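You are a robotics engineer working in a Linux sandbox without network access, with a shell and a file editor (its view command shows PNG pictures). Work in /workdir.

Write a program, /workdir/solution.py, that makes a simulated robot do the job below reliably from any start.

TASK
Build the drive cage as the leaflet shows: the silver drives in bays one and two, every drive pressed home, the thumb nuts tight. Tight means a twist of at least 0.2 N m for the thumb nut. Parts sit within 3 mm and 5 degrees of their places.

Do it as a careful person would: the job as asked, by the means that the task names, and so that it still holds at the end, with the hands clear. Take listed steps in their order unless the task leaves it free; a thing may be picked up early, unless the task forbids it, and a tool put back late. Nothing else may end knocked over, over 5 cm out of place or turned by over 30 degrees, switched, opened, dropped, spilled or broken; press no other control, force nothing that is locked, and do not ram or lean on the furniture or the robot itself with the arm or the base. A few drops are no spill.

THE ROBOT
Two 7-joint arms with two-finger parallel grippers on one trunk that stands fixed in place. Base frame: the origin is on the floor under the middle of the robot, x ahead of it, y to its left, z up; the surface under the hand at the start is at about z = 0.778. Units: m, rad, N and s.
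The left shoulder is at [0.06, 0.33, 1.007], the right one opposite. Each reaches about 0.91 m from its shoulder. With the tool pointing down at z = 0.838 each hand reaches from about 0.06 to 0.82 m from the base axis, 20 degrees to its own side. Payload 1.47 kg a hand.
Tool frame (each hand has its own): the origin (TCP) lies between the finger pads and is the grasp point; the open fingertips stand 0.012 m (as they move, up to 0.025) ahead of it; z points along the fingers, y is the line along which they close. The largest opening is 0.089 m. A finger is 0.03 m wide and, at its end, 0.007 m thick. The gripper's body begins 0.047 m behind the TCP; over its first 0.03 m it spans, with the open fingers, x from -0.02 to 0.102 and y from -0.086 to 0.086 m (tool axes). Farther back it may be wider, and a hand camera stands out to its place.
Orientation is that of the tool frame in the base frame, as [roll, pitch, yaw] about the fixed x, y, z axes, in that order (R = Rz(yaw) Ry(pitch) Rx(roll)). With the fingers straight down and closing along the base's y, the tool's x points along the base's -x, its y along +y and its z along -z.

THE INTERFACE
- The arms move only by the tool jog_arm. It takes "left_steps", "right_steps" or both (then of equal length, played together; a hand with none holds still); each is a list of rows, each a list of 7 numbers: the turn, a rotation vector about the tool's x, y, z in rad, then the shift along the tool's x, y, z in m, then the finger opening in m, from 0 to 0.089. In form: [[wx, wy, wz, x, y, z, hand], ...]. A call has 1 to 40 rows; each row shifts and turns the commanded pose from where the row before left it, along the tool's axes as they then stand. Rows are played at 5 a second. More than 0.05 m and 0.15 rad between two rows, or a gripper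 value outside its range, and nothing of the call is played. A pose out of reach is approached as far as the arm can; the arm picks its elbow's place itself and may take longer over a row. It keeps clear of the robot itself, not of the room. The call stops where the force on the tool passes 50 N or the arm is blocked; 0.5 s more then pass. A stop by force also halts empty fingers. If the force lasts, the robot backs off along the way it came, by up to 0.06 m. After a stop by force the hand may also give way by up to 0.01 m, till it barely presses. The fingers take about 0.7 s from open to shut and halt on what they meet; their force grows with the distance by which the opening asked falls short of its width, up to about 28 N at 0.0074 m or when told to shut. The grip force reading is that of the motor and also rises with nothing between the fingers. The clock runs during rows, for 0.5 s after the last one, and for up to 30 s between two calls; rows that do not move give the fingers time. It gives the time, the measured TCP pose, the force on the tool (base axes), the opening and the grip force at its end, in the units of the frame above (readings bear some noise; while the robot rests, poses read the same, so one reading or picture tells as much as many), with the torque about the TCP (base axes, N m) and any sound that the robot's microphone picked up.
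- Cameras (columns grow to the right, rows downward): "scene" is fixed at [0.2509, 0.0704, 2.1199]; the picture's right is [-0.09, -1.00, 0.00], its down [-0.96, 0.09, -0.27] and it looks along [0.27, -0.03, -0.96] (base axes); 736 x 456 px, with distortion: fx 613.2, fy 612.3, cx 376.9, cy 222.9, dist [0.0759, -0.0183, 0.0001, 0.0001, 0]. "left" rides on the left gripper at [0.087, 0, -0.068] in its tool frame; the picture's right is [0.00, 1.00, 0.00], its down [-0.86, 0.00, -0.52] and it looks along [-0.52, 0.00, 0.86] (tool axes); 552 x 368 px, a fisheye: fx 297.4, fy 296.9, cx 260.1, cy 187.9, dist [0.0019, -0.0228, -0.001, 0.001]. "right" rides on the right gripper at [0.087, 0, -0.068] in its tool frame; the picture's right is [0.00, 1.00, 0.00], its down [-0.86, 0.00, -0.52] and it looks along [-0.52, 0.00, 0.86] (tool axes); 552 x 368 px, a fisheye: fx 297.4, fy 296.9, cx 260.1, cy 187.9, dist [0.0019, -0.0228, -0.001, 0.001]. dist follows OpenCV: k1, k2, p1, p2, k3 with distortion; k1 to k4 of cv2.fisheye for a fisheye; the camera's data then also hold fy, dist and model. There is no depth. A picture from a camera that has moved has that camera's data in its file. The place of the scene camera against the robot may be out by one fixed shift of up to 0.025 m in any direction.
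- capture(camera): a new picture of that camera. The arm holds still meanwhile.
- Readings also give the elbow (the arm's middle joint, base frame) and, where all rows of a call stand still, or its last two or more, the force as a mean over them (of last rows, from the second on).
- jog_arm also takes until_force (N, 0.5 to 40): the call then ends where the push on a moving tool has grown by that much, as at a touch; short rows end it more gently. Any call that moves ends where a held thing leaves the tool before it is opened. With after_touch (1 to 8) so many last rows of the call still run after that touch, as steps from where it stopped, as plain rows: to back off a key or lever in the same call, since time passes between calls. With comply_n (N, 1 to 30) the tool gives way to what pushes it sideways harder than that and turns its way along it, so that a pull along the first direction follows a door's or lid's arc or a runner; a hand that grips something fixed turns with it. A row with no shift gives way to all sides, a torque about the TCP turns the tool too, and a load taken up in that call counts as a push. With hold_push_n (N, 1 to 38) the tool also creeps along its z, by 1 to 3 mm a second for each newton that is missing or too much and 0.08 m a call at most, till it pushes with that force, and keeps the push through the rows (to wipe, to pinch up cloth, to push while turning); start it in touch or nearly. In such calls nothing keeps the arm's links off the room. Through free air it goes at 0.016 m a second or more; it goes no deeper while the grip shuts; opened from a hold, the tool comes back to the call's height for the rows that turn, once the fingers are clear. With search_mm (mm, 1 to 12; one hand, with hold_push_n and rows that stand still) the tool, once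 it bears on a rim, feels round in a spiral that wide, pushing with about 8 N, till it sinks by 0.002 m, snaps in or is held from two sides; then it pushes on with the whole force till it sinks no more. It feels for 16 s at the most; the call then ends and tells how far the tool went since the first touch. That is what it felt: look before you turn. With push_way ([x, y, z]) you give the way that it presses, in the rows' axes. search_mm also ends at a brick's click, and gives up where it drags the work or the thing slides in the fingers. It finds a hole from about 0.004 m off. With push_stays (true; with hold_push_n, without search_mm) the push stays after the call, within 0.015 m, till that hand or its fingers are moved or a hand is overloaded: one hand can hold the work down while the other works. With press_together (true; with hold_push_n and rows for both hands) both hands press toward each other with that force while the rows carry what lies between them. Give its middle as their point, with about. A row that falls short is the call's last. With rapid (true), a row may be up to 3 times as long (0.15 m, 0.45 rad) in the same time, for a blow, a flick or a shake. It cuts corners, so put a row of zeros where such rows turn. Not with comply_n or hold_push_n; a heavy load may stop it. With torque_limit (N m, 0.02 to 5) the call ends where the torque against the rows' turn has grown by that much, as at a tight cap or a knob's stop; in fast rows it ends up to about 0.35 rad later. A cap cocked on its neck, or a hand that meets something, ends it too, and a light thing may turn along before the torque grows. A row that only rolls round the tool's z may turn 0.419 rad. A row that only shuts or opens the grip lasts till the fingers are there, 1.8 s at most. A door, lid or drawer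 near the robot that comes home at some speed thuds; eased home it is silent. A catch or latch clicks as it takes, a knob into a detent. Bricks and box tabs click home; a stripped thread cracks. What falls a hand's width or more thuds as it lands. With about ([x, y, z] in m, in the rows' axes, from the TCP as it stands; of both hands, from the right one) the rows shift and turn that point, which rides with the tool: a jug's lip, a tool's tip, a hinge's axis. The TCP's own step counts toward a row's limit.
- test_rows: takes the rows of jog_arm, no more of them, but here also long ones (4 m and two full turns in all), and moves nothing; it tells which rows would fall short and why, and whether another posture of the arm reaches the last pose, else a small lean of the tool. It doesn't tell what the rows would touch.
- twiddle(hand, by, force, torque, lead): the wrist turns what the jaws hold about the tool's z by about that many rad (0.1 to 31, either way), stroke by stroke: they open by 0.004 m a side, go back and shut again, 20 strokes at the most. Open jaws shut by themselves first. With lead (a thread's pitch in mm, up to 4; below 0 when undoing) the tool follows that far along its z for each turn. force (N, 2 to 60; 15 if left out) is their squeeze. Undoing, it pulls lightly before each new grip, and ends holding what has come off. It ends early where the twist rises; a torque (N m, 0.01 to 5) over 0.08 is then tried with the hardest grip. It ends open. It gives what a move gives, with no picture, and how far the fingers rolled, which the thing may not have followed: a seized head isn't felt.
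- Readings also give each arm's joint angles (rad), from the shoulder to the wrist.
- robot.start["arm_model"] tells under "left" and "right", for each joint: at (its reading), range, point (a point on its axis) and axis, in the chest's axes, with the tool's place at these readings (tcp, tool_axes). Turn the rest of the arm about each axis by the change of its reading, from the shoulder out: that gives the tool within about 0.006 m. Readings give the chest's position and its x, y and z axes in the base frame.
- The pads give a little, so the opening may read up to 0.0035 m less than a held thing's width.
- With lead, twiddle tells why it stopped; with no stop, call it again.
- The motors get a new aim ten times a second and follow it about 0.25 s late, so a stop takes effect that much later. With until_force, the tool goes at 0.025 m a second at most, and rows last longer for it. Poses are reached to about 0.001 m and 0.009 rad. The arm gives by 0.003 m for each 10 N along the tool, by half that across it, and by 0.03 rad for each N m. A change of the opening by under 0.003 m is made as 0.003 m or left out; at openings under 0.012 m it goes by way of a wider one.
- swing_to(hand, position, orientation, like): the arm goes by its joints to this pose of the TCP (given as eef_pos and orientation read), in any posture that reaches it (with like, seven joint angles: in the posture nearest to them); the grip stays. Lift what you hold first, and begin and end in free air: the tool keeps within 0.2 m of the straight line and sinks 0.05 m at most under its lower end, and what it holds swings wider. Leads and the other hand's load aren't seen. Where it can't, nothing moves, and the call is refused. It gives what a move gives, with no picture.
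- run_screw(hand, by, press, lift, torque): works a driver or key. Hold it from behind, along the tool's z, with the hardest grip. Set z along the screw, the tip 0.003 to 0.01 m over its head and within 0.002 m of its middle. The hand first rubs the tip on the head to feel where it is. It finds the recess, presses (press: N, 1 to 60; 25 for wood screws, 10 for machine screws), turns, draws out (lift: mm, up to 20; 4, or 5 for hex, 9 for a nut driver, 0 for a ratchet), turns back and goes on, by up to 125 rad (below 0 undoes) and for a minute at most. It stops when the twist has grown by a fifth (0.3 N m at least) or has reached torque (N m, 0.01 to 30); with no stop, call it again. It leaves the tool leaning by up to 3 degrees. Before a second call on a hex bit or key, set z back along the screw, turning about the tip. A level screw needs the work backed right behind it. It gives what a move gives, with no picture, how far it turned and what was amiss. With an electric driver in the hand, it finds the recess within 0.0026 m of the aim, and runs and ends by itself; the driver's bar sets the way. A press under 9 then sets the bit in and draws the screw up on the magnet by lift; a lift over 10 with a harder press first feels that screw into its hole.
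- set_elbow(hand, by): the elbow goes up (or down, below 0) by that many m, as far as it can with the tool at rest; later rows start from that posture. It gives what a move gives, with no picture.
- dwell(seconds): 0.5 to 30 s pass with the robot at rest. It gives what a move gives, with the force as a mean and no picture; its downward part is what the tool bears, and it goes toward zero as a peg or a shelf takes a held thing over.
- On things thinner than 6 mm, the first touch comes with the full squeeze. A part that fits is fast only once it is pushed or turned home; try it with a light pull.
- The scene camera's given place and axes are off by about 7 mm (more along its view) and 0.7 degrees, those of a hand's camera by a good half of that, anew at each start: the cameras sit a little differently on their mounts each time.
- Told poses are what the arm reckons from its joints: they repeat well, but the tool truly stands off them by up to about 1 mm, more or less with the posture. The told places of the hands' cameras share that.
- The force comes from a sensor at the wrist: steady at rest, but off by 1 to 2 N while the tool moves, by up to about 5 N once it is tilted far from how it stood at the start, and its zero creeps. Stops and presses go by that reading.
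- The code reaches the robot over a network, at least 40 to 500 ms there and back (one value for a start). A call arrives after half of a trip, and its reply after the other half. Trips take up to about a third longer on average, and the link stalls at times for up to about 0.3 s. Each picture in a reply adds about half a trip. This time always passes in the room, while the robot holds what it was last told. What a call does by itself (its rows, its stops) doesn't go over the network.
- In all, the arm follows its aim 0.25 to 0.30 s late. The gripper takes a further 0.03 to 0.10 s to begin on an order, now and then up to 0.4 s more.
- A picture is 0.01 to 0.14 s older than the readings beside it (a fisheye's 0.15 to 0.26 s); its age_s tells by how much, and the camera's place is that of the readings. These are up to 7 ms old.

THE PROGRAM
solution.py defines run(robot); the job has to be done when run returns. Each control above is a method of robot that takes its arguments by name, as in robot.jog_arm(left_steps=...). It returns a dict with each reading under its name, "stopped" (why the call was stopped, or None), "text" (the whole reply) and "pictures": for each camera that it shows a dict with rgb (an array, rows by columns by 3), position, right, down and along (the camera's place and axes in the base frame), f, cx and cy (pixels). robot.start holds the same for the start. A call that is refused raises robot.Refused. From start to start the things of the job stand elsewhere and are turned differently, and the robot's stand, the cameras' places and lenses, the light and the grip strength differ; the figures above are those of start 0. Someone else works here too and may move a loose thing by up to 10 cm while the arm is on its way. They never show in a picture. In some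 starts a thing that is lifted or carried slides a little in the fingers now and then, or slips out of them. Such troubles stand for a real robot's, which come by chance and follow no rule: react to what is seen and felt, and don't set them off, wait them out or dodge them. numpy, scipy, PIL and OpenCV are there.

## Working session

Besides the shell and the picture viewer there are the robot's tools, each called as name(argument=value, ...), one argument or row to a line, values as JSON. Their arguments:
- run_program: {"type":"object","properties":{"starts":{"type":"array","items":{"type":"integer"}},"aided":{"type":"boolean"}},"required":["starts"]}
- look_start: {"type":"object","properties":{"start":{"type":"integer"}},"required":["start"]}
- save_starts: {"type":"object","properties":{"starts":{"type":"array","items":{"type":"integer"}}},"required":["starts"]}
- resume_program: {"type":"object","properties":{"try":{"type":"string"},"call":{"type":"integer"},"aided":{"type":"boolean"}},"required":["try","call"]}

Start 0 reads:
t: 0.0
left_eef_pos: [0.3815, 0.2628, 1.1033]
left_orientation: [3.142, 0.0, 3.141]
left_wrist_force: [0.0, 0.0, 0.0]
left_wrist_torque: [0.0, 0.0, 0.0]
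left_width: 0.0888
left_finger_force: 0.1
left_joint angles: [1.255, -0.728, -0.677, 2.091, -0.431, 1.649, -2.463]
left_elbow: [0.0398, 0.4961, 1.253]
right_eef_pos: [0.4984, -0.072, 1.043]
right_orientation: [3.14, -0.002, 3.14]
right_wrist_force: [0.0, 0.0, 0.0]
right_wrist_torque: [0.0, 0.0, 0.0]
right_width: 0.0888
right_finger_force: 0.0
right_joint angles: [0.152, 0.108, 0.405, 1.702, -0.042, 1.34, -2.578]
right_elbow: [0.1361, -0.2983, 1.293]
chest position: [0.0002, -0.0001, 1.007]
chest axes: [[1.0, -0.0002, 0.0], [0.0002, 1.0, 0.0], [0.0, 0.0, 1.0]]
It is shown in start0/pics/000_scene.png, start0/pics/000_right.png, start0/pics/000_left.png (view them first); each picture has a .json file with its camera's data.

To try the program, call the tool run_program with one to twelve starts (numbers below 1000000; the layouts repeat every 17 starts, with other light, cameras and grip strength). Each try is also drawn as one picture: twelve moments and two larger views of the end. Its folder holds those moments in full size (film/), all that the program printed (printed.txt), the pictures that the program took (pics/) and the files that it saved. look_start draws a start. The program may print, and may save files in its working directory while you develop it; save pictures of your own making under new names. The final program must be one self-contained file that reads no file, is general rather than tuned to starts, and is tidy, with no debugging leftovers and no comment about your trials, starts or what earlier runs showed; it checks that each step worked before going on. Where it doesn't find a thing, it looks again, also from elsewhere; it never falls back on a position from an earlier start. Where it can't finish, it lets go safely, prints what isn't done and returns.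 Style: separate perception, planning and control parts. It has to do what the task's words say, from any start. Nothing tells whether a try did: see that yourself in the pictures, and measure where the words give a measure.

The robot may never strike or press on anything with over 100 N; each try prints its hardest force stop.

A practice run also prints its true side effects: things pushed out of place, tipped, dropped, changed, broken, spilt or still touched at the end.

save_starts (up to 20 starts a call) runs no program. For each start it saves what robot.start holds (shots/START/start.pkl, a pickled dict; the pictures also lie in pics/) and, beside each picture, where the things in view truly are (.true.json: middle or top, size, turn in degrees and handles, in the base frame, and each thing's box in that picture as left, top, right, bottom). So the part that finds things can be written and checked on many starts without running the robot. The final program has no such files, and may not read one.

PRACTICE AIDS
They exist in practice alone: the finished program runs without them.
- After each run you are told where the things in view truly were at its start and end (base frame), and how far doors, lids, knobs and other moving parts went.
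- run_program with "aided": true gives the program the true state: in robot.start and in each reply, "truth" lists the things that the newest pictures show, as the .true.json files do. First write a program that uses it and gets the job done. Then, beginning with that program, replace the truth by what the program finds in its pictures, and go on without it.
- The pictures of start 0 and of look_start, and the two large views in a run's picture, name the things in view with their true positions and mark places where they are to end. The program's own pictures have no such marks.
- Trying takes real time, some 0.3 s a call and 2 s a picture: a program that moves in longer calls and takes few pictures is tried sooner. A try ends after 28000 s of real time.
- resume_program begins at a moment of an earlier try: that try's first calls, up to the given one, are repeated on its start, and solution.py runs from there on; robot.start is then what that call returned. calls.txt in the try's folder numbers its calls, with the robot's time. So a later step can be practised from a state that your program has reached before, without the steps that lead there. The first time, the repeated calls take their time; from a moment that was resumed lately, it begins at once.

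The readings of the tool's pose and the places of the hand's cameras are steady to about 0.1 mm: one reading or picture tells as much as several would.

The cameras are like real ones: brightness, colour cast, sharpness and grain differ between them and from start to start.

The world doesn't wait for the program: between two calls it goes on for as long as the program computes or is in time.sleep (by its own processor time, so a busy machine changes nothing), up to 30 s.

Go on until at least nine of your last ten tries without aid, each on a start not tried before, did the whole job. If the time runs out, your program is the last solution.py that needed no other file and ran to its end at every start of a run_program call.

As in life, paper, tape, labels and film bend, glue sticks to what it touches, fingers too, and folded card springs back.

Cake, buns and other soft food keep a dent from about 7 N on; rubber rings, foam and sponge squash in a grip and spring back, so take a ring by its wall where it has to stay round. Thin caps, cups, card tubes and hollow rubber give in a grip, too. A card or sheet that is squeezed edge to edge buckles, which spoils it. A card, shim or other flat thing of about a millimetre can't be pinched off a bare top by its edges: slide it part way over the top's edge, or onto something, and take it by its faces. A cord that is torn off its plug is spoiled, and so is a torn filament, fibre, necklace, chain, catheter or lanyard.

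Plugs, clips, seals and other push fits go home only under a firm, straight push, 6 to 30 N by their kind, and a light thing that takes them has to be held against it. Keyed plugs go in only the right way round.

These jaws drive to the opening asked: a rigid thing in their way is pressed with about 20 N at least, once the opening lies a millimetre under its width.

```bash
cd /workdir; ls -laR . | head -50; cat start0/pics/*.json; nproc; free -g; python3 -c "import cv2, scipy, numpy; print(cv2.__version__, scipy.__version__, numpy.__version__)"
```

```text
.:
total 16
drwxr-xr-x  4 agent agent 4096 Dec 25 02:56 .
drwxr-xr-x 22 root  root  4096 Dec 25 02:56 ..
drwxr-xr-x  2 agent agent 4096 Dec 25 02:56 pics
drwxr-xr-x  3 agent agent 4096 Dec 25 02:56 start0

./pics:
total 8
drwxr-xr-x 2 agent agent 4096 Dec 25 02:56 .
drwxr-xr-x 4 agent agent 4096 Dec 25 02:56 ..

./start0:
total 12
drwxr-xr-x 3 agent agent 4096 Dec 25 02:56 .
drwxr-xr-x 4 agent agent 4096 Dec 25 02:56 ..
drwxr-xr-x 2 agent agent 4096 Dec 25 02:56 pics

./start0/pics:
total 1076
drwxr-xr-x 2 agent agent   4096 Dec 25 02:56 .
drwxr-xr-x 3 agent agent   4096 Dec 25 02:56 ..
-rw-r--r-- 1 agent agent    271 Jan  1  1970 000_left.json
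-rw-r--r-- 1 agent agent 298064 Jan  1  1970 000_left.png
-rw-r--r-- 1 agent agent    271 Jan  1  1970 000_right.json
-rw-r--r-- 1 agent agent 298694 Jan  1  1970 000_right.png
-rw-r--r-- 1 agent agent    277 Jan  1  1970 000_scene.json
-rw-r--r-- 1 agent agent 482627 Jan  1  1970 000_scene.png
{"position": [0.295, 0.2638, 1.1713], "right": [-0.0004, 1.0, -0.0028], "down": [0.8556, 0.0017, 0.5178], "along": [0.5178, -0.0021, -0.8556], "f": 297.4, "cx": 260.1, "cy": 187.9, "fy": 296.9, "dist": [0.0019, -0.0228, -0.001, 0.001], "model": "fisheye", "age_s": 0.213}{"position": [0.4119, -0.0717, 1.1103], "right": [0.0005, 1.0, -0.0005], "down": [0.8565, -0.0001, 0.516], "along": [0.516, -0.0007, -0.8565], "f": 297.4, "cx": 260.1, "cy": 187.9, "fy": 296.9, "dist": [0.0019, -0.0228, -0.001, 0.001], "model": "fisheye", "age_s": 0.204}{"position": [0.2509, 0.0704, 2.1199], "right": [-0.0924, -0.9957, 0.0], "down": [-0.9578, 0.0889, -0.2734], "along": [0.2722, -0.0253, -0.9619], "f": 613.2, "cx": 376.9, "cy": 222.9, "fy": 612.3, "dist": [0.0759, -0.0183, 0.0001, 0.0001, 0], "model": "radial", "age_s": 0.087}2
               total        used        free      shared  buff/cache   available
Mem:               3           0           3           0           0           3
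Swap:              0           0           0
4.12.0 1.16.1 2.3.5
```

View /workdir/start0/pics/000_scene.png

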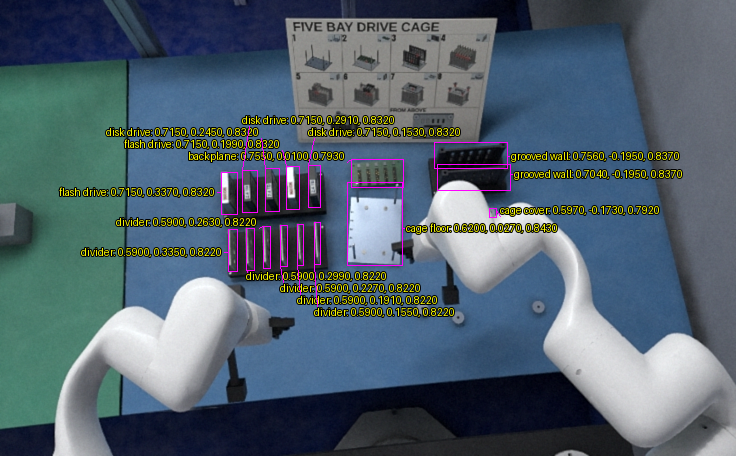

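View /workdir/start0/pics/000_right.png

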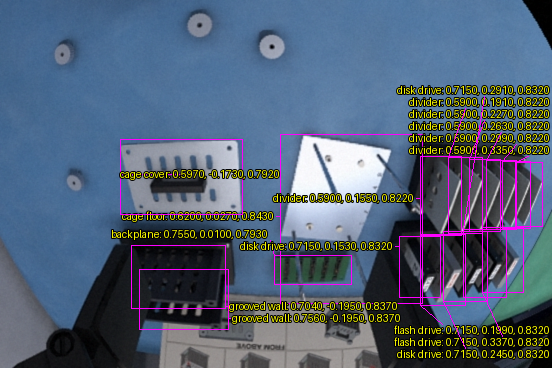

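View /workdir/start0/pics/000_left.png

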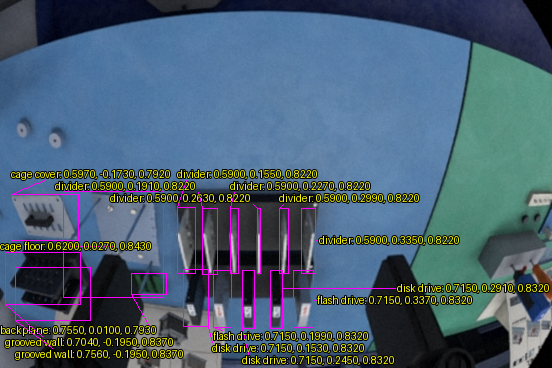

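save_starts(
  starts=[0,1,2,3,4,5,6,7,8,9,10,11,12,13,14,15,16],
)

```text
shots/0: start.pkl, pics/000_scene.true.json, pics/000_right.true.json, pics/000_left.true.json
shots/1: start.pkl, pics/000_scene.true.json, pics/000_right.true.json, pics/000_left.true.json
shots/2: start.pkl, pics/000_scene.true.json, pics/000_right.true.json, pics/000_left.true.json
shots/3: start.pkl, pics/000_scene.true.json, pics/000_right.true.json, pics/000_left.true.json
shots/4: start.pkl, pics/000_scene.true.json, pics/000_right.true.json, pics/000_left.true.json
shots/5: start.pkl, pics/000_scene.true.json, pics/000_right.true.json, pics/000_left.true.json
shots/6: start.pkl, pics/000_scene.true.json, pics/000_right.true.json, pics/000_left.true.json
shots/7: start.pkl, pics/000_scene.true.json, pics/000_right.true.json, pics/000_left.true.json
shots/8: start.pkl, pics/000_scene.true.json, pics/000_right.true.json, pics/000_left.true.json
shots/9: start.pkl, pics/000_scene.true.json, pics/000_right.true.json, pics/000_left.true.json
shots/10: start.pkl, pics/000_scene.true.json, pics/000_right.true.json, pics/000_left.true.json
shots/11: start.pkl, pics/000_scene.true.json, pics/000_right.true.json, pics/000_left.true.json
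shots/12: start.pkl, pics/000_scene.true.json, pics/000_right.true.json, pics/000_left.true.json
shots/13: start.pkl, pics/000_scene.true.json, pics/000_right.true.json, pics/000_left.true.json
shots/14: start.pkl, pics/000_scene.true.json, pics/000_right.true.json, pics/000_left.true.json
shots/15: start.pkl, pics/000_scene.true.json, pics/000_right.true.json, pics/000_left.true.json
shots/16: start.pkl, pics/000_scene.true.json, pics/000_right.true.json, pics/000_left.true.json
```

```bash
cd /workdir; ls -la shots/0 shots/0/pics; cat shots/0/pics/000_scene.true.json; echo; python3 -c "
import pickle
s=pickle.load(open('shots/0/start.pkl','rb'))
for k,v in s.items():
    if k=='pictures':
        for c,p in v.items(): print(c,{a:(b if a!='rgb' else b.shape) for a,b in p.items()})
    else: print(k,repr(v))
"
```

```text
shots/0:
total 2192
drwxr-xr-x  3 agent agent    4096 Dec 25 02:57 .
drwxr-xr-x 19 agent agent    4096 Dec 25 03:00 ..
drwxr-xr-x  2 agent agent    4096 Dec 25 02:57 pics
-rw-r--r--  1 agent agent 2230644 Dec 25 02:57 start.pkl

shots/0/pics:
total 1064
drwxr-xr-x 2 agent agent   4096 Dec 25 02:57 .
drwxr-xr-x 3 agent agent   4096 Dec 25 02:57 ..
-rw-r--r-- 1 agent agent    271 Jan  1  1970 000_left.json
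-rw-r--r-- 1 agent agent 286536 Jan  1  1970 000_left.png
-rw-r--r-- 1 agent agent   2727 Jan  1  1970 000_left.true.json
-rw-r--r-- 1 agent agent    271 Jan  1  1970 000_right.json
-rw-r--r-- 1 agent agent 285807 Jan  1  1970 000_right.png
-rw-r--r-- 1 agent agent   2735 Jan  1  1970 000_right.true.json
-rw-r--r-- 1 agent agent    277 Jan  1  1970 000_scene.json
-rw-r--r-- 1 agent agent 480100 Jan  1  1970 000_scene.png
-rw-r--r-- 1 agent agent   2735 Jan  1  1970 000_scene.true.json
{"time_s": 0.0, "things": [{"name": "cage floor", "centre": [0.62, 0.027, 0.843], "size": [0.152, 0.116, 0.13], "yaw": 172.0, "tilt": 0, "foot_top_z": [0.778, 0.908], "box": [347, 182, 402, 265]}, {"name": "backplane", "centre": [0.755, 0.01, 0.793], "size": [0.116, 0.058, 0.01], "yaw": -90.0, "tilt": 0, "foot_top_z": [0.788, 0.798], "box": [351, 159, 403, 187]}, {"name": "grooved wall", "centre": [0.704, -0.195, 0.837], "size": [0.145, 0.013, 0.11], "yaw": -90.0, "tilt": 0, "foot_top_z": [0.782, 0.892], "box": [437, 164, 510, 190]}, {"name": "grooved wall", "centre": [0.756, -0.195, 0.837], "size": [0.145, 0.013, 0.11], "yaw": 90.0, "tilt": 0, "foot_top_z": [0.782, 0.892], "box": [434, 142, 507, 168]}, {"name": "divider", "centre": [0.59, 0.335, 0.822], "size": [0.003, 0.076, 0.08], "yaw": -90.0, "tilt": 0, "foot_top_z": [0.782, 0.862], "box": [228, 229, 237, 271]}, {"name": "divider", "centre": [0.59, 0.299, 0.822], "size": [0.003, 0.076, 0.08], "yaw": -90.0, "tilt": 0, "foot_top_z": [0.782, 0.862], "box": [246, 228, 254, 270]}, {"name": "divider", "centre": [0.59, 0.263, 0.822], "size": [0.003, 0.076, 0.08], "yaw": -90.0, "tilt": 0, "foot_top_z": [0.782, 0.862], "box": [263, 226, 270, 268]}, {"name": "divider", "centre": [0.59, 0.227, 0.822], "size": [0.003, 0.076, 0.08], "yaw": -90.0, "tilt":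 0, "foot_top_z": [0.782, 0.862], "box": [280, 225, 287, 266]}, {"name": "divider", "centre": [0.59, 0.191, 0.822], "size": [0.003, 0.076, 0.08], "yaw": -90.0, "tilt": 0, "foot_top_z": [0.782, 0.862], "box": [297, 224, 303, 265]}, {"name": "divider", "centre": [0.59, 0.155, 0.822], "size": [0.003, 0.076, 0.08], "yaw": -90.0, "tilt": 0, "foot_top_z": [0.782, 0.862], "box": [314, 222, 320, 264]}, {"name": "cage cover", "centre": [0.597, -0.173, 0.792], "size": [0.152, 0.104, 0.029], "yaw": -89.0, "tilt": 0, "foot_top_z": [0.778, 0.807], "box": [489, 208, 496, 217]}, {"name": "flash drive", "centre": [0.715, 0.199, 0.832], "size": [0.015, 0.07, 0.1], "yaw": -90.0, "tilt": 0, "foot_top_z": [0.782, 0.882], "box": [286, 166, 299, 209]}, {"name": "flash drive", "centre": [0.715, 0.337, 0.832], "size": [0.015, 0.07, 0.1], "yaw": -90.0, "tilt": 0, "foot_top_z": [0.782, 0.882], "box": [221, 172, 237, 214]}, {"name": "disk drive", "centre": [0.715, 0.153, 0.832], "size": [0.015, 0.07, 0.1], "yaw": -90.0, "tilt": 0, "foot_top_z": [0.782, 0.882], "box": [308, 165, 320, 207]}, {"name": "disk drive", "centre": [0.715, 0.245, 0.832], "size": [0.015, 0.07, 0.1], "yaw": -90.0, "tilt": 0, "foot_top_z": [0.782, 0.882], "box": [265, 168, 279, 211]}, {"name": "disk drive", "centre": [0.715, 0.291, 0.832], "size": [0.015, 0.07, 0.1], "yaw": -90.0, "tilt": 0, "foot_top_z": [0.782, 0.882], "box": [242, 170, 257, 212]}]}
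stopped None
text 't: 0.0\nleft_eef_pos: [0.3815, 0.2628, 1.1033]\nleft_orientation: [3.142, 0.0, 3.141]\nleft_wrist_force: [0.0, 0.0, 0.0]\nleft_wrist_torque: [0.0, 0.0, 0.0]\nleft_width: 0.0888\nleft_finger_force: 0.1\nleft_joint angles: [1.255, -0.728, -0.677, 2.091, -0.431, 1.649, -2.463]\nleft_elbow: [0.0398, 0.4961, 1.253]\nright_eef_pos: [0.4984, -0.072, 1.043]\nright_orientation: [3.14, -0.002, 3.14]\nright_wrist_force: [0.0, 0.0, 0.0]\nright_wrist_torque: [0.0, 0.0, 0.0]\nright_width: 0.0888\nright_finger_force: 0.0\nright_joint angles: [0.152, 0.108, 0.405, 1.702, -0.042, 1.34, -2.578]\nright_elbow: [0.1361, -0.2983, 1.293]\nchest position: [0.0002, -0.0001, 1.007]\nchest axes: [[1.0, -0.0002, 0.0], [0.0002, 1.0, 0.0], [0.0, 0.0, 1.0]]'
t 0.0
left_eef_pos [0.3815, 0.2628, 1.1033]
left_orientation [3.142, 0.0, 3.141]
left_wrist_force [0.0, 0.0, 0.0]
left_wrist_torque [0.0, 0.0, 0.0]
left_width 0.0888
left_finger_force 0.1
left_joint angles [1.255, -0.728, -0.677, 2.091, -0.431, 1.649, -2.463]
left_elbow [0.0398, 0.4961, 1.253]
right_eef_pos [0.4984, -0.072, 1.043]
right_orientation [3.14, -0.002, 3.14]
right_wrist_force [0.0, 0.0, 0.0]
right_wrist_torque [0.0, 0.0, 0.0]
right_width 0.0888
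right_finger_force 0.0
right_joint angles [0.152, 0.108, 0.405, 1.702, -0.042, 1.34, -2.578]
right_elbow [0.1361, -0.2983, 1.293]
chest position [0.0002, -0.0001, 1.007]
chest axes [[1.0, -0.0002, 0.0], [0.0002, 1.0, 0.0], [0.0, 0.0, 1.0]]
scene {'position': array([0.2509, 0.0704, 2.1199]), 'right': array([-0.0924, -0.9957,  0.    ]), 'down': array([-0.9578,  0.0889, -0.2734]), 'along': array([ 0.2722, -0.0253, -0.9619]), 'f': 613.2, 'cx': 376.9, 'cy': 222.9, 'fy': 612.3, 'dist': array([ 0.0759, -0.0183,  0.0001,  0.0001,  0.    ]), 'model': 'radial', 'age_s': 0.087, 'rgb': (456, 736, 3)}
right {'position': array([ 0.4119, -0.0717,  1.1103]), 'right': array([ 5.e-04,  1.e+00, -5.e-04]), 'down': array([ 8.565e-01, -1.000e-04,  5.160e-01]), 'along': array([ 5.160e-01, -7.000e-04, -8.565e-01]), 'f': 297.4, 'cx': 260.1, 'cy': 187.9, 'fy': 296.9, 'dist': array([ 0.0019, -0.0228, -0.001 ,  0.001 ]), 'model': 'fisheye', 'age_s': 0.204, 'rgb': (368, 552, 3)}
left {'position': array([0.295 , 0.2638, 1.1713]), 'right': array([-4.0e-04,  1.0e+00, -2.8e-03]), 'down': array([0.8556, 0.0017, 0.5178]), 'along': array([ 0.5178, -0.0021, -0.8556]), 'f': 297.4, 'cx': 260.1, 'cy': 187.9, 'fy': 296.9, 'dist': array([ 0.0019, -0.0228, -0.001 ,  0.001 ]), 'model': 'fisheye', 'age_s': 0.213, 'rgb': (368, 552, 3)}
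arm_model {'left': {'at': [1.25576, -0.7271, -0.67736, 2.09038, -0.43075, 1.64899, -2.46318], 'range': [[-3.05433, 3.05433], [-2.02458, 2.05949], [-3.05433, 3.05433], [-0.05236, 3.15905], [-3.05433, 3.05433], [-1.65806, 3.10669], [-3.05433, 3.05433]], 'point': [[0.06, 0.33, 0.0], [0.06, 0.33, 0.0], [-0.0004, 0.5152, 0.2189], [0.0404, 0.4963, 0.2461], [0.3222, 0.3107, 0.3432], [0.3222, 0.3107, 0.3432], [0.3814, 0.2629, 0.2462]], 'axis': [[0.0, 0.0, -1.0], [0.9508, 0.3099, 0.0], [0.206, -0.632, -0.7471], [0.5958, 0.6866, -0.4166], [-0.7761, 0.6257, -0.0787], [0.6277, 0.7785, -0.0004], [-0.0001, 0.0007, 1.0]], 'slides': [False, False, False, False, False, False, False], 'tcp': [0.3814, 0.2628, 0.0965], 'tool_axes': [[-1.0, 0.0001, -0.0001], [0.0001, 1.0, -0.0007], [0.0001, -0.0007, -1.0]]}, 'right': {'at': [0.15149, 0.10908, 0.40422, 1.70222, -0.04154, 1.34006, -2.57785], 'range': [[-3.05433, 3.05433], [-2.02458, 2.05949], [-3.05433, 3.05433], [-0.05236, 3.15905], [-3.05433, 3.05433], [-1.65806, 3.10669], [-3.05433, 3.05433]], 'point': [[0.06, -0.33, 0.0], [0.06, -0.33, 0.0], [0.0915, -0.3252, 0.2913], [0.1359, -0.2975, 0.286], [0.4345, -0.1128, 0.2828], [0.4345, -0.1128, 0.2828], [0.4986, -0.0721, 0.1857]], 'axis': [[0.0, 0.0, 1.0], [-0.1509, 0.9885, 0.0], [0.1076, 0.0164, 0.9941], [-0.5252, 0.8499, 0.0428], [0.8228, 0.52, -0.2295], [-0.5337, 0.8456, 0.0024], [-0.002, 0.0016, -1.0]], 'slides': [False, False, False, False, False, False, False], 'tcp': [0.4983, -0.0719, 0.0359], 'tool_axes': [[-1.0, 0.0007, 0.002], [0.0007, 1.0, 0.0016], [-0.002, 0.0016, -1.0]]}}
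```

```bash
cd /workdir; python3 -c "
import cv2, numpy as np, json
ims=[cv2.imread(f'shots/{i}/pics/000_scene.png') for i in range(17)]
print([im.shape for im in ims])
a=ims[0]; cv2.imwrite('pics/a.png',cv2.resize(a,None,fx=2.5,fy=2.5,interpolation=cv2.INTER_CUBIC))
cv2.imwrite('pics/b.png',cv2.resize(a[10:150,275:510],None,fx=6,fy=6,interpolation=cv2.INTER_CUBIC))
for k in range(2):
  cv2.imwrite(f'pics/m{k}.png',np.vstack([np.hstack([cv2.resize(ims[min(16,k*9+r*3+c)],(660,409)) for c in range(3)]) for r in range(3)]))
for i in range(17):
    t=json.load(open(f'shots/{i}/pics/000_scene.true.json'))['things']
    print(i)
    for x in t: print('   ',x['name'],x['centre'],x['size'],x['yaw'])
" | awk '!/divider/ || (c++%6==0)'
```

```text
[(456, 736, 3), (456, 736, 3), (456, 736, 3), (456, 736, 3), (456, 736, 3), (456, 736, 3), (456, 736, 3), (456, 736, 3), (456, 736, 3), (456, 736, 3), (456, 736, 3), (456, 736, 3), (456, 736, 3), (456, 736, 3), (456, 736, 3), (456, 736, 3), (456, 736, 3)]
0
    cage floor [0.62, 0.027, 0.843] [0.152, 0.116, 0.13] 172.0
    backplane [0.755, 0.01, 0.793] [0.116, 0.058, 0.01] -90.0
    grooved wall [0.704, -0.195, 0.837] [0.145, 0.013, 0.11] -90.0
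    grooved wall [0.756, -0.195, 0.837] [0.145, 0.013, 0.11] 90.0
    divider [0.59, 0.335, 0.822] [0.003, 0.076, 0.08] -90.0
    cage cover [0.597, -0.173, 0.792] [0.152, 0.104, 0.029] -89.0
    flash drive [0.715, 0.199, 0.832] [0.015, 0.07, 0.1] -90.0
    flash drive [0.715, 0.337, 0.832] [0.015, 0.07, 0.1] -90.0
    disk drive [0.715, 0.153, 0.832] [0.015, 0.07, 0.1] -90.0
    disk drive [0.715, 0.245, 0.832] [0.015, 0.07, 0.1] -90.0
    disk drive [0.715, 0.291, 0.832] [0.015, 0.07, 0.1] -90.0
1
    cage floor [0.381, -0.001, 0.843] [0.152, 0.116, 0.13] -98.0
    backplane [0.657, 0.013, 0.793] [0.116, 0.058, 0.01] -91.0
    grooved wall [0.604, -0.195, 0.837] [0.145, 0.013, 0.11] -90.0
    grooved wall [0.656, -0.195, 0.837] [0.145, 0.013, 0.11] 90.0
    divider [0.49, 0.335, 0.822] [0.003, 0.076, 0.08] -90.0
    cage cover [0.405, -0.255, 0.792] [0.152, 0.104, 0.029] -157.0
    flash drive [0.615, 0.199, 0.832] [0.015, 0.07, 0.1] -90.0
    flash drive [0.615, 0.337, 0.832] [0.015, 0.07, 0.1] -90.0
    disk drive [0.615, 0.153, 0.832] [0.015, 0.07, 0.1] -90.0
    disk drive [0.615, 0.245, 0.832] [0.015, 0.07, 0.1] -90.0
    disk drive [0.615, 0.291, 0.832] [0.015, 0.07, 0.1] -90.0
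2
    cage floor [0.547, 0.038, 0.843] [0.152, 0.116, 0.13] -90.0
    backplane [0.662, 0.052, 0.793] [0.116, 0.058, 0.01] -87.0
    grooved wall [0.604, -0.145, 0.837] [0.145, 0.013, 0.11] -90.0
    grooved wall [0.656, -0.145, 0.837] [0.145, 0.013, 0.11] 90.0
    divider [0.49, 0.385, 0.822] [0.003, 0.076, 0.08] -90.0
    cage cover [0.481, -0.18, 0.792] [0.152, 0.104, 0.029] -97.0
    flash drive [0.615, 0.249, 0.832] [0.015, 0.07, 0.1] -90.0
    flash drive [0.615, 0.387, 0.832] [0.015, 0.07, 0.1] -90.0
    disk drive [0.615, 0.203, 0.832] [0.015, 0.07, 0.1] -90.0
    disk drive [0.615, 0.295, 0.832] [0.015, 0.07, 0.1] -90.0
    disk drive [0.615, 0.341, 0.832] [0.015, 0.07, 0.1] -90.0
3
    cage floor [0.612, -0.056, 0.843] [0.152, 0.116, 0.13] 91.0
    backplane [0.755, -0.04, 0.793] [0.116, 0.058, 0.01] -90.0
    grooved wall [0.704, -0.245, 0.837] [0.145, 0.013, 0.11] -90.0
    grooved wall [0.756, -0.245, 0.837] [0.145, 0.013, 0.11] 90.0
    divider [0.59, 0.285, 0.822] [0.003, 0.076, 0.08] -90.0
    cage cover [0.627, -0.441, 0.792] [0.152, 0.104, 0.029] -149.0
    flash drive [0.715, 0.149, 0.832] [0.015, 0.07, 0.1] -90.0
    flash drive [0.715, 0.287, 0.832] [0.015, 0.07, 0.1] -90.0
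    disk drive [0.715, 0.103, 0.832] [0.015, 0.07, 0.1] -90.0
    disk drive [0.715, 0.195, 0.832] [0.015, 0.07, 0.1] -90.0
    disk drive [0.715, 0.241, 0.832] [0.015, 0.07, 0.1] -90.0
4
    cage floor [0.506, 0.078, 0.843] [0.152, 0.116, 0.13] 6.0
    backplane [0.66, 0.049, 0.793] [0.116, 0.058, 0.01] -79.0
    grooved wall [0.604, -0.145, 0.837] [0.145, 0.013, 0.11] -90.0
    grooved wall [0.656, -0.145, 0.837] [0.145, 0.013, 0.11] 90.0
    divider [0.49, 0.385, 0.822] [0.003, 0.076, 0.08] -90.0
    cage cover [0.504, -0.192, 0.792] [0.152, 0.104, 0.029] -81.0
    flash drive [0.615, 0.249, 0.832] [0.015, 0.07, 0.1] -90.0
    flash drive [0.615, 0.387, 0.832] [0.015, 0.07, 0.1] -90.0
    disk drive [0.615, 0.203, 0.832] [0.015, 0.07, 0.1] -90.0
    disk drive [0.615, 0.295, 0.832] [0.015, 0.07, 0.1] -90.0
    disk drive [0.615, 0.341, 0.832] [0.015, 0.07, 0.1] -90.0
5
    cage floor [0.446, 0.1, 0.843] [0.152, 0.116, 0.13] 171.0
    backplane [0.712, 0.097, 0.793] [0.116, 0.058, 0.01] -95.0
    grooved wall [0.654, -0.095, 0.837] [0.145, 0.013, 0.11] -90.0
    grooved wall [0.706, -0.095, 0.837] [0.145, 0.013, 0.11] 90.0
    divider [0.54, 0.435, 0.822] [0.003, 0.076, 0.08] -90.0
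    cage cover [0.472, -0.083, 0.792] [0.152, 0.104, 0.029] -98.0
    flash drive [0.665, 0.299, 0.832] [0.015, 0.07, 0.1] -90.0
    flash drive [0.665, 0.437, 0.832] [0.015, 0.07, 0.1] -90.0
    disk drive [0.665, 0.253, 0.832] [0.015, 0.07, 0.1] -90.0
    disk drive [0.665, 0.345, 0.832] [0.015, 0.07, 0.1] -90.0
    disk drive [0.665, 0.391, 0.832] [0.015, 0.07, 0.1] -90.0
6
    cage floor [0.39, 0.059, 0.843] [0.152, 0.116, 0.13] 96.0
    backplane [0.655, 0.06, 0.793] [0.116, 0.058, 0.01] -90.0
    grooved wall [0.604, -0.145, 0.837] [0.145, 0.013, 0.11] -90.0
    grooved wall [0.656, -0.145, 0.837] [0.145, 0.013, 0.11] 90.0
    divider [0.49, 0.385, 0.822] [0.003, 0.076, 0.08] -90.0
    cage cover [0.426, -0.133, 0.792] [0.152, 0.104, 0.029] -2.0
    flash drive [0.615, 0.249, 0.832] [0.015, 0.07, 0.1] -90.0
    flash drive [0.615, 0.387, 0.832] [0.015, 0.07, 0.1] -90.0
    disk drive [0.615, 0.203, 0.832] [0.015, 0.07, 0.1] -90.0
    disk drive [0.615, 0.295, 0.832] [0.015, 0.07, 0.1] -90.0
    disk drive [0.615, 0.341, 0.832] [0.015, 0.07, 0.1] -90.0
7
    cage floor [0.469, 0.056, 0.843] [0.152, 0.116, 0.13] 4.0
    backplane [0.652, 0.024, 0.793] [0.116, 0.058, 0.01] -85.0
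    grooved wall [0.604, -0.195, 0.837] [0.145, 0.013, 0.11] -90.0
    grooved wall [0.656, -0.195, 0.837] [0.145, 0.013, 0.11] 90.0
    divider [0.49, 0.335, 0.822] [0.003, 0.076, 0.08] -90.0
    cage cover [0.353, -0.216, 0.792] [0.152, 0.104, 0.029] 133.0
    flash drive [0.615, 0.199, 0.832] [0.015, 0.07, 0.1] -90.0
    flash drive [0.615, 0.337, 0.832] [0.015, 0.07, 0.1] -90.0
    disk drive [0.615, 0.153, 0.832] [0.015, 0.07, 0.1] -90.0
    disk drive [0.615, 0.245, 0.832] [0.015, 0.07, 0.1] -90.0
    disk drive [0.615, 0.291, 0.832] [0.015, 0.07, 0.1] -90.0
8
    cage floor [0.488, 0.025, 0.843] [0.152, 0.116, 0.13] -71.0
    backplane [0.655, 0.003, 0.793] [0.116, 0.058, 0.01] -92.0
    grooved wall [0.604, -0.195, 0.837] [0.145, 0.013, 0.11] -90.0
    grooved wall [0.656, -0.195, 0.837] [0.145, 0.013, 0.11] 90.0
    divider [0.49, 0.335, 0.822] [0.003, 0.076, 0.08] -90.0
    cage cover [0.346, -0.16, 0.792] [0.152, 0.104, 0.029] 8.0
    flash drive [0.615, 0.199, 0.832] [0.015, 0.07, 0.1] -90.0
    flash drive [0.615, 0.337, 0.832] [0.015, 0.07, 0.1] -90.0
    disk drive [0.615, 0.153, 0.832] [0.015, 0.07, 0.1] -90.0
    disk drive [0.615, 0.245, 0.832] [0.015, 0.07, 0.1] -90.0
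    disk drive [0.615, 0.291, 0.832] [0.015, 0.07, 0.1] -90.0
9
    cage floor [0.523, 0.045, 0.843] [0.152, 0.116, 0.13] 170.0
    backplane [0.662, 0.045, 0.793] [0.116, 0.058, 0.01] -88.0
    grooved wall [0.604, -0.145, 0.837] [0.145, 0.013, 0.11] -90.0
    grooved wall [0.656, -0.145, 0.837] [0.145, 0.013, 0.11] 90.0
    divider [0.49, 0.385, 0.822] [0.003, 0.076, 0.08] -90.0
    cage cover [0.438, -0.196, 0.792] [0.152, 0.104, 0.029] 78.0
    flash drive [0.615, 0.249, 0.832] [0.015, 0.07, 0.1] -90.0
    flash drive [0.615, 0.387, 0.832] [0.015, 0.07, 0.1] -90.0
    disk drive [0.615, 0.203, 0.832] [0.015, 0.07, 0.1] -90.0
    disk drive [0.615, 0.295, 0.832] [0.015, 0.07, 0.1] -90.0
    disk drive [0.615, 0.341, 0.832] [0.015, 0.07, 0.1] -90.0
10
    cage floor [0.518, 0.011, 0.843] [0.152, 0.116, 0.13] 14.0
    backplane [0.705, 0.01, 0.793] [0.116, 0.058, 0.01] -90.0
    grooved wall [0.654, -0.195, 0.837] [0.145, 0.013, 0.11] -90.0
    grooved wall [0.706, -0.195, 0.837] [0.145, 0.013, 0.11] 90.0
    divider [0.54, 0.335, 0.822] [0.003, 0.076, 0.08] -90.0
    cage cover [0.531, -0.244, 0.792] [0.152, 0.104, 0.029] -86.0
    flash drive [0.665, 0.199, 0.832] [0.015, 0.07, 0.1] -90.0
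    flash drive [0.665, 0.337, 0.832] [0.015, 0.07, 0.1] -90.0
    disk drive [0.665, 0.153, 0.832] [0.015, 0.07, 0.1] -90.0
    disk drive [0.665, 0.245, 0.832] [0.015, 0.07, 0.1] -90.0
    disk drive [0.665, 0.291, 0.832] [0.015, 0.07, 0.1] -90.0
11
    cage floor [0.394, -0.065, 0.843] [0.152, 0.116, 0.13] 177.0
    backplane [0.656, -0.028, 0.793] [0.116, 0.058, 0.01] -74.0
    grooved wall [0.604, -0.245, 0.837] [0.145, 0.013, 0.11] -90.0
    grooved wall [0.656, -0.245, 0.837] [0.145, 0.013, 0.11] 90.0
    divider [0.49, 0.285, 0.822] [0.003, 0.076, 0.08] -90.0
    cage cover [0.447, -0.269, 0.792] [0.152, 0.104, 0.029] 10.0
    flash drive [0.615, 0.149, 0.832] [0.015, 0.07, 0.1] -90.0
    flash drive [0.615, 0.287, 0.832] [0.015, 0.07, 0.1] -90.0
    disk drive [0.615, 0.103, 0.832] [0.015, 0.07, 0.1] -90.0
    disk drive [0.615, 0.195, 0.832] [0.015, 0.07, 0.1] -90.0
    disk drive [0.615, 0.241, 0.832] [0.015, 0.07, 0.1] -90.0
12
    cage floor [0.481, -0.031, 0.843] [0.152, 0.116, 0.13] 91.0
    backplane [0.705, -0.04, 0.793] [0.116, 0.058, 0.01] -90.0
    grooved wall [0.654, -0.245, 0.837] [0.145, 0.013, 0.11] -90.0
    grooved wall [0.706, -0.245, 0.837] [0.145, 0.013, 0.11] 90.0
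    divider [0.54, 0.285, 0.822] [0.003, 0.076, 0.08] -90.0
    cage cover [0.473, -0.281, 0.792] [0.152, 0.104, 0.029] 137.0
    flash drive [0.665, 0.149, 0.832] [0.015, 0.07, 0.1] -90.0
    flash drive [0.665, 0.287, 0.832] [0.015, 0.07, 0.1] -90.0
    disk drive [0.665, 0.103, 0.832] [0.015, 0.07, 0.1] -90.0
    disk drive [0.665, 0.195, 0.832] [0.015, 0.07, 0.1] -90.0
    disk drive [0.665, 0.241, 0.832] [0.015, 0.07, 0.1] -90.0
13
    cage floor [0.375, -0.051, 0.843] [0.152, 0.116, 0.13] -60.0
    backplane [0.657, 0.013, 0.793] [0.116, 0.058, 0.01] -100.0
    grooved wall [0.604, -0.195, 0.837] [0.145, 0.013, 0.11] -90.0
    grooved wall [0.656, -0.195, 0.837] [0.145, 0.013, 0.11] 90.0
    divider [0.49, 0.335, 0.822] [0.003, 0.076, 0.08] -90.0
    cage cover [0.538, -0.474, 0.792] [0.152, 0.104, 0.029] -73.0
    flash drive [0.615, 0.199, 0.832] [0.015, 0.07, 0.1] -90.0
    flash drive [0.615, 0.337, 0.832] [0.015, 0.07, 0.1] -90.0
    disk drive [0.615, 0.153, 0.832] [0.015, 0.07, 0.1] -90.0
    disk drive [0.615, 0.245, 0.832] [0.015, 0.07, 0.1] -90.0
    disk drive [0.615, 0.291, 0.832] [0.015, 0.07, 0.1] -90.0
14
    cage floor [0.543, 0.028, 0.843] [0.152, 0.116, 0.13] 108.0
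    backplane [0.7, 0.0, 0.793] [0.116, 0.058, 0.01] -100.0
    grooved wall [0.654, -0.195, 0.837] [0.145, 0.013, 0.11] -90.0
    grooved wall [0.706, -0.195, 0.837] [0.145, 0.013, 0.11] 90.0
    divider [0.54, 0.335, 0.822] [0.003, 0.076, 0.08] -90.0
    cage cover [0.419, -0.189, 0.792] [0.152, 0.104, 0.029] 126.0
    flash drive [0.665, 0.199, 0.832] [0.015, 0.07, 0.1] -90.0
    flash drive [0.665, 0.337, 0.832] [0.015, 0.07, 0.1] -90.0
    disk drive [0.665, 0.153, 0.832] [0.015, 0.07, 0.1] -90.0
    disk drive [0.665, 0.245, 0.832] [0.015, 0.07, 0.1] -90.0
    disk drive [0.665, 0.291, 0.832] [0.015, 0.07, 0.1] -90.0
15
    cage floor [0.537, 0.009, 0.843] [0.152, 0.116, 0.13] 44.0
    backplane [0.699, 0.002, 0.793] [0.116, 0.058, 0.01] -93.0
    grooved wall [0.654, -0.195, 0.837] [0.145, 0.013, 0.11] -90.0
    grooved wall [0.706, -0.195, 0.837] [0.145, 0.013, 0.11] 90.0
    divider [0.54, 0.335, 0.822] [0.003, 0.076, 0.08] -90.0
    cage cover [0.554, -0.186, 0.792] [0.152, 0.104, 0.029] -88.0
    flash drive [0.665, 0.199, 0.832] [0.015, 0.07, 0.1] -90.0
    flash drive [0.665, 0.337, 0.832] [0.015, 0.07, 0.1] -90.0
    disk drive [0.665, 0.153, 0.832] [0.015, 0.07, 0.1] -90.0
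    disk drive [0.665, 0.245, 0.832] [0.015, 0.07, 0.1] -90.0
    disk drive [0.665, 0.291, 0.832] [0.015, 0.07, 0.1] -90.0
16
    cage floor [0.507, 0.015, 0.843] [0.152, 0.116, 0.13] -46.0
    backplane [0.754, 0.006, 0.793] [0.116, 0.058, 0.01] -82.0
    grooved wall [0.704, -0.195, 0.837] [0.145, 0.013, 0.11] -90.0
    grooved wall [0.756, -0.195, 0.837] [0.145, 0.013, 0.11] 90.0
    divider [0.59, 0.335, 0.822] [0.003, 0.076, 0.08] -90.0
    cage cover [0.573, -0.213, 0.792] [0.152, 0.104, 0.029] -97.0
    flash drive [0.715, 0.199, 0.832] [0.015, 0.07, 0.1] -90.0
    flash drive [0.715, 0.337, 0.832] [0.015, 0.07, 0.1] -90.0
    disk drive [0.715, 0.153, 0.832] [0.015, 0.07, 0.1] -90.0
    disk drive [0.715, 0.245, 0.832] [0.015, 0.07, 0.1] -90.0
    disk drive [0.715, 0.291, 0.832] [0.015, 0.07, 0.1] -90.0
```

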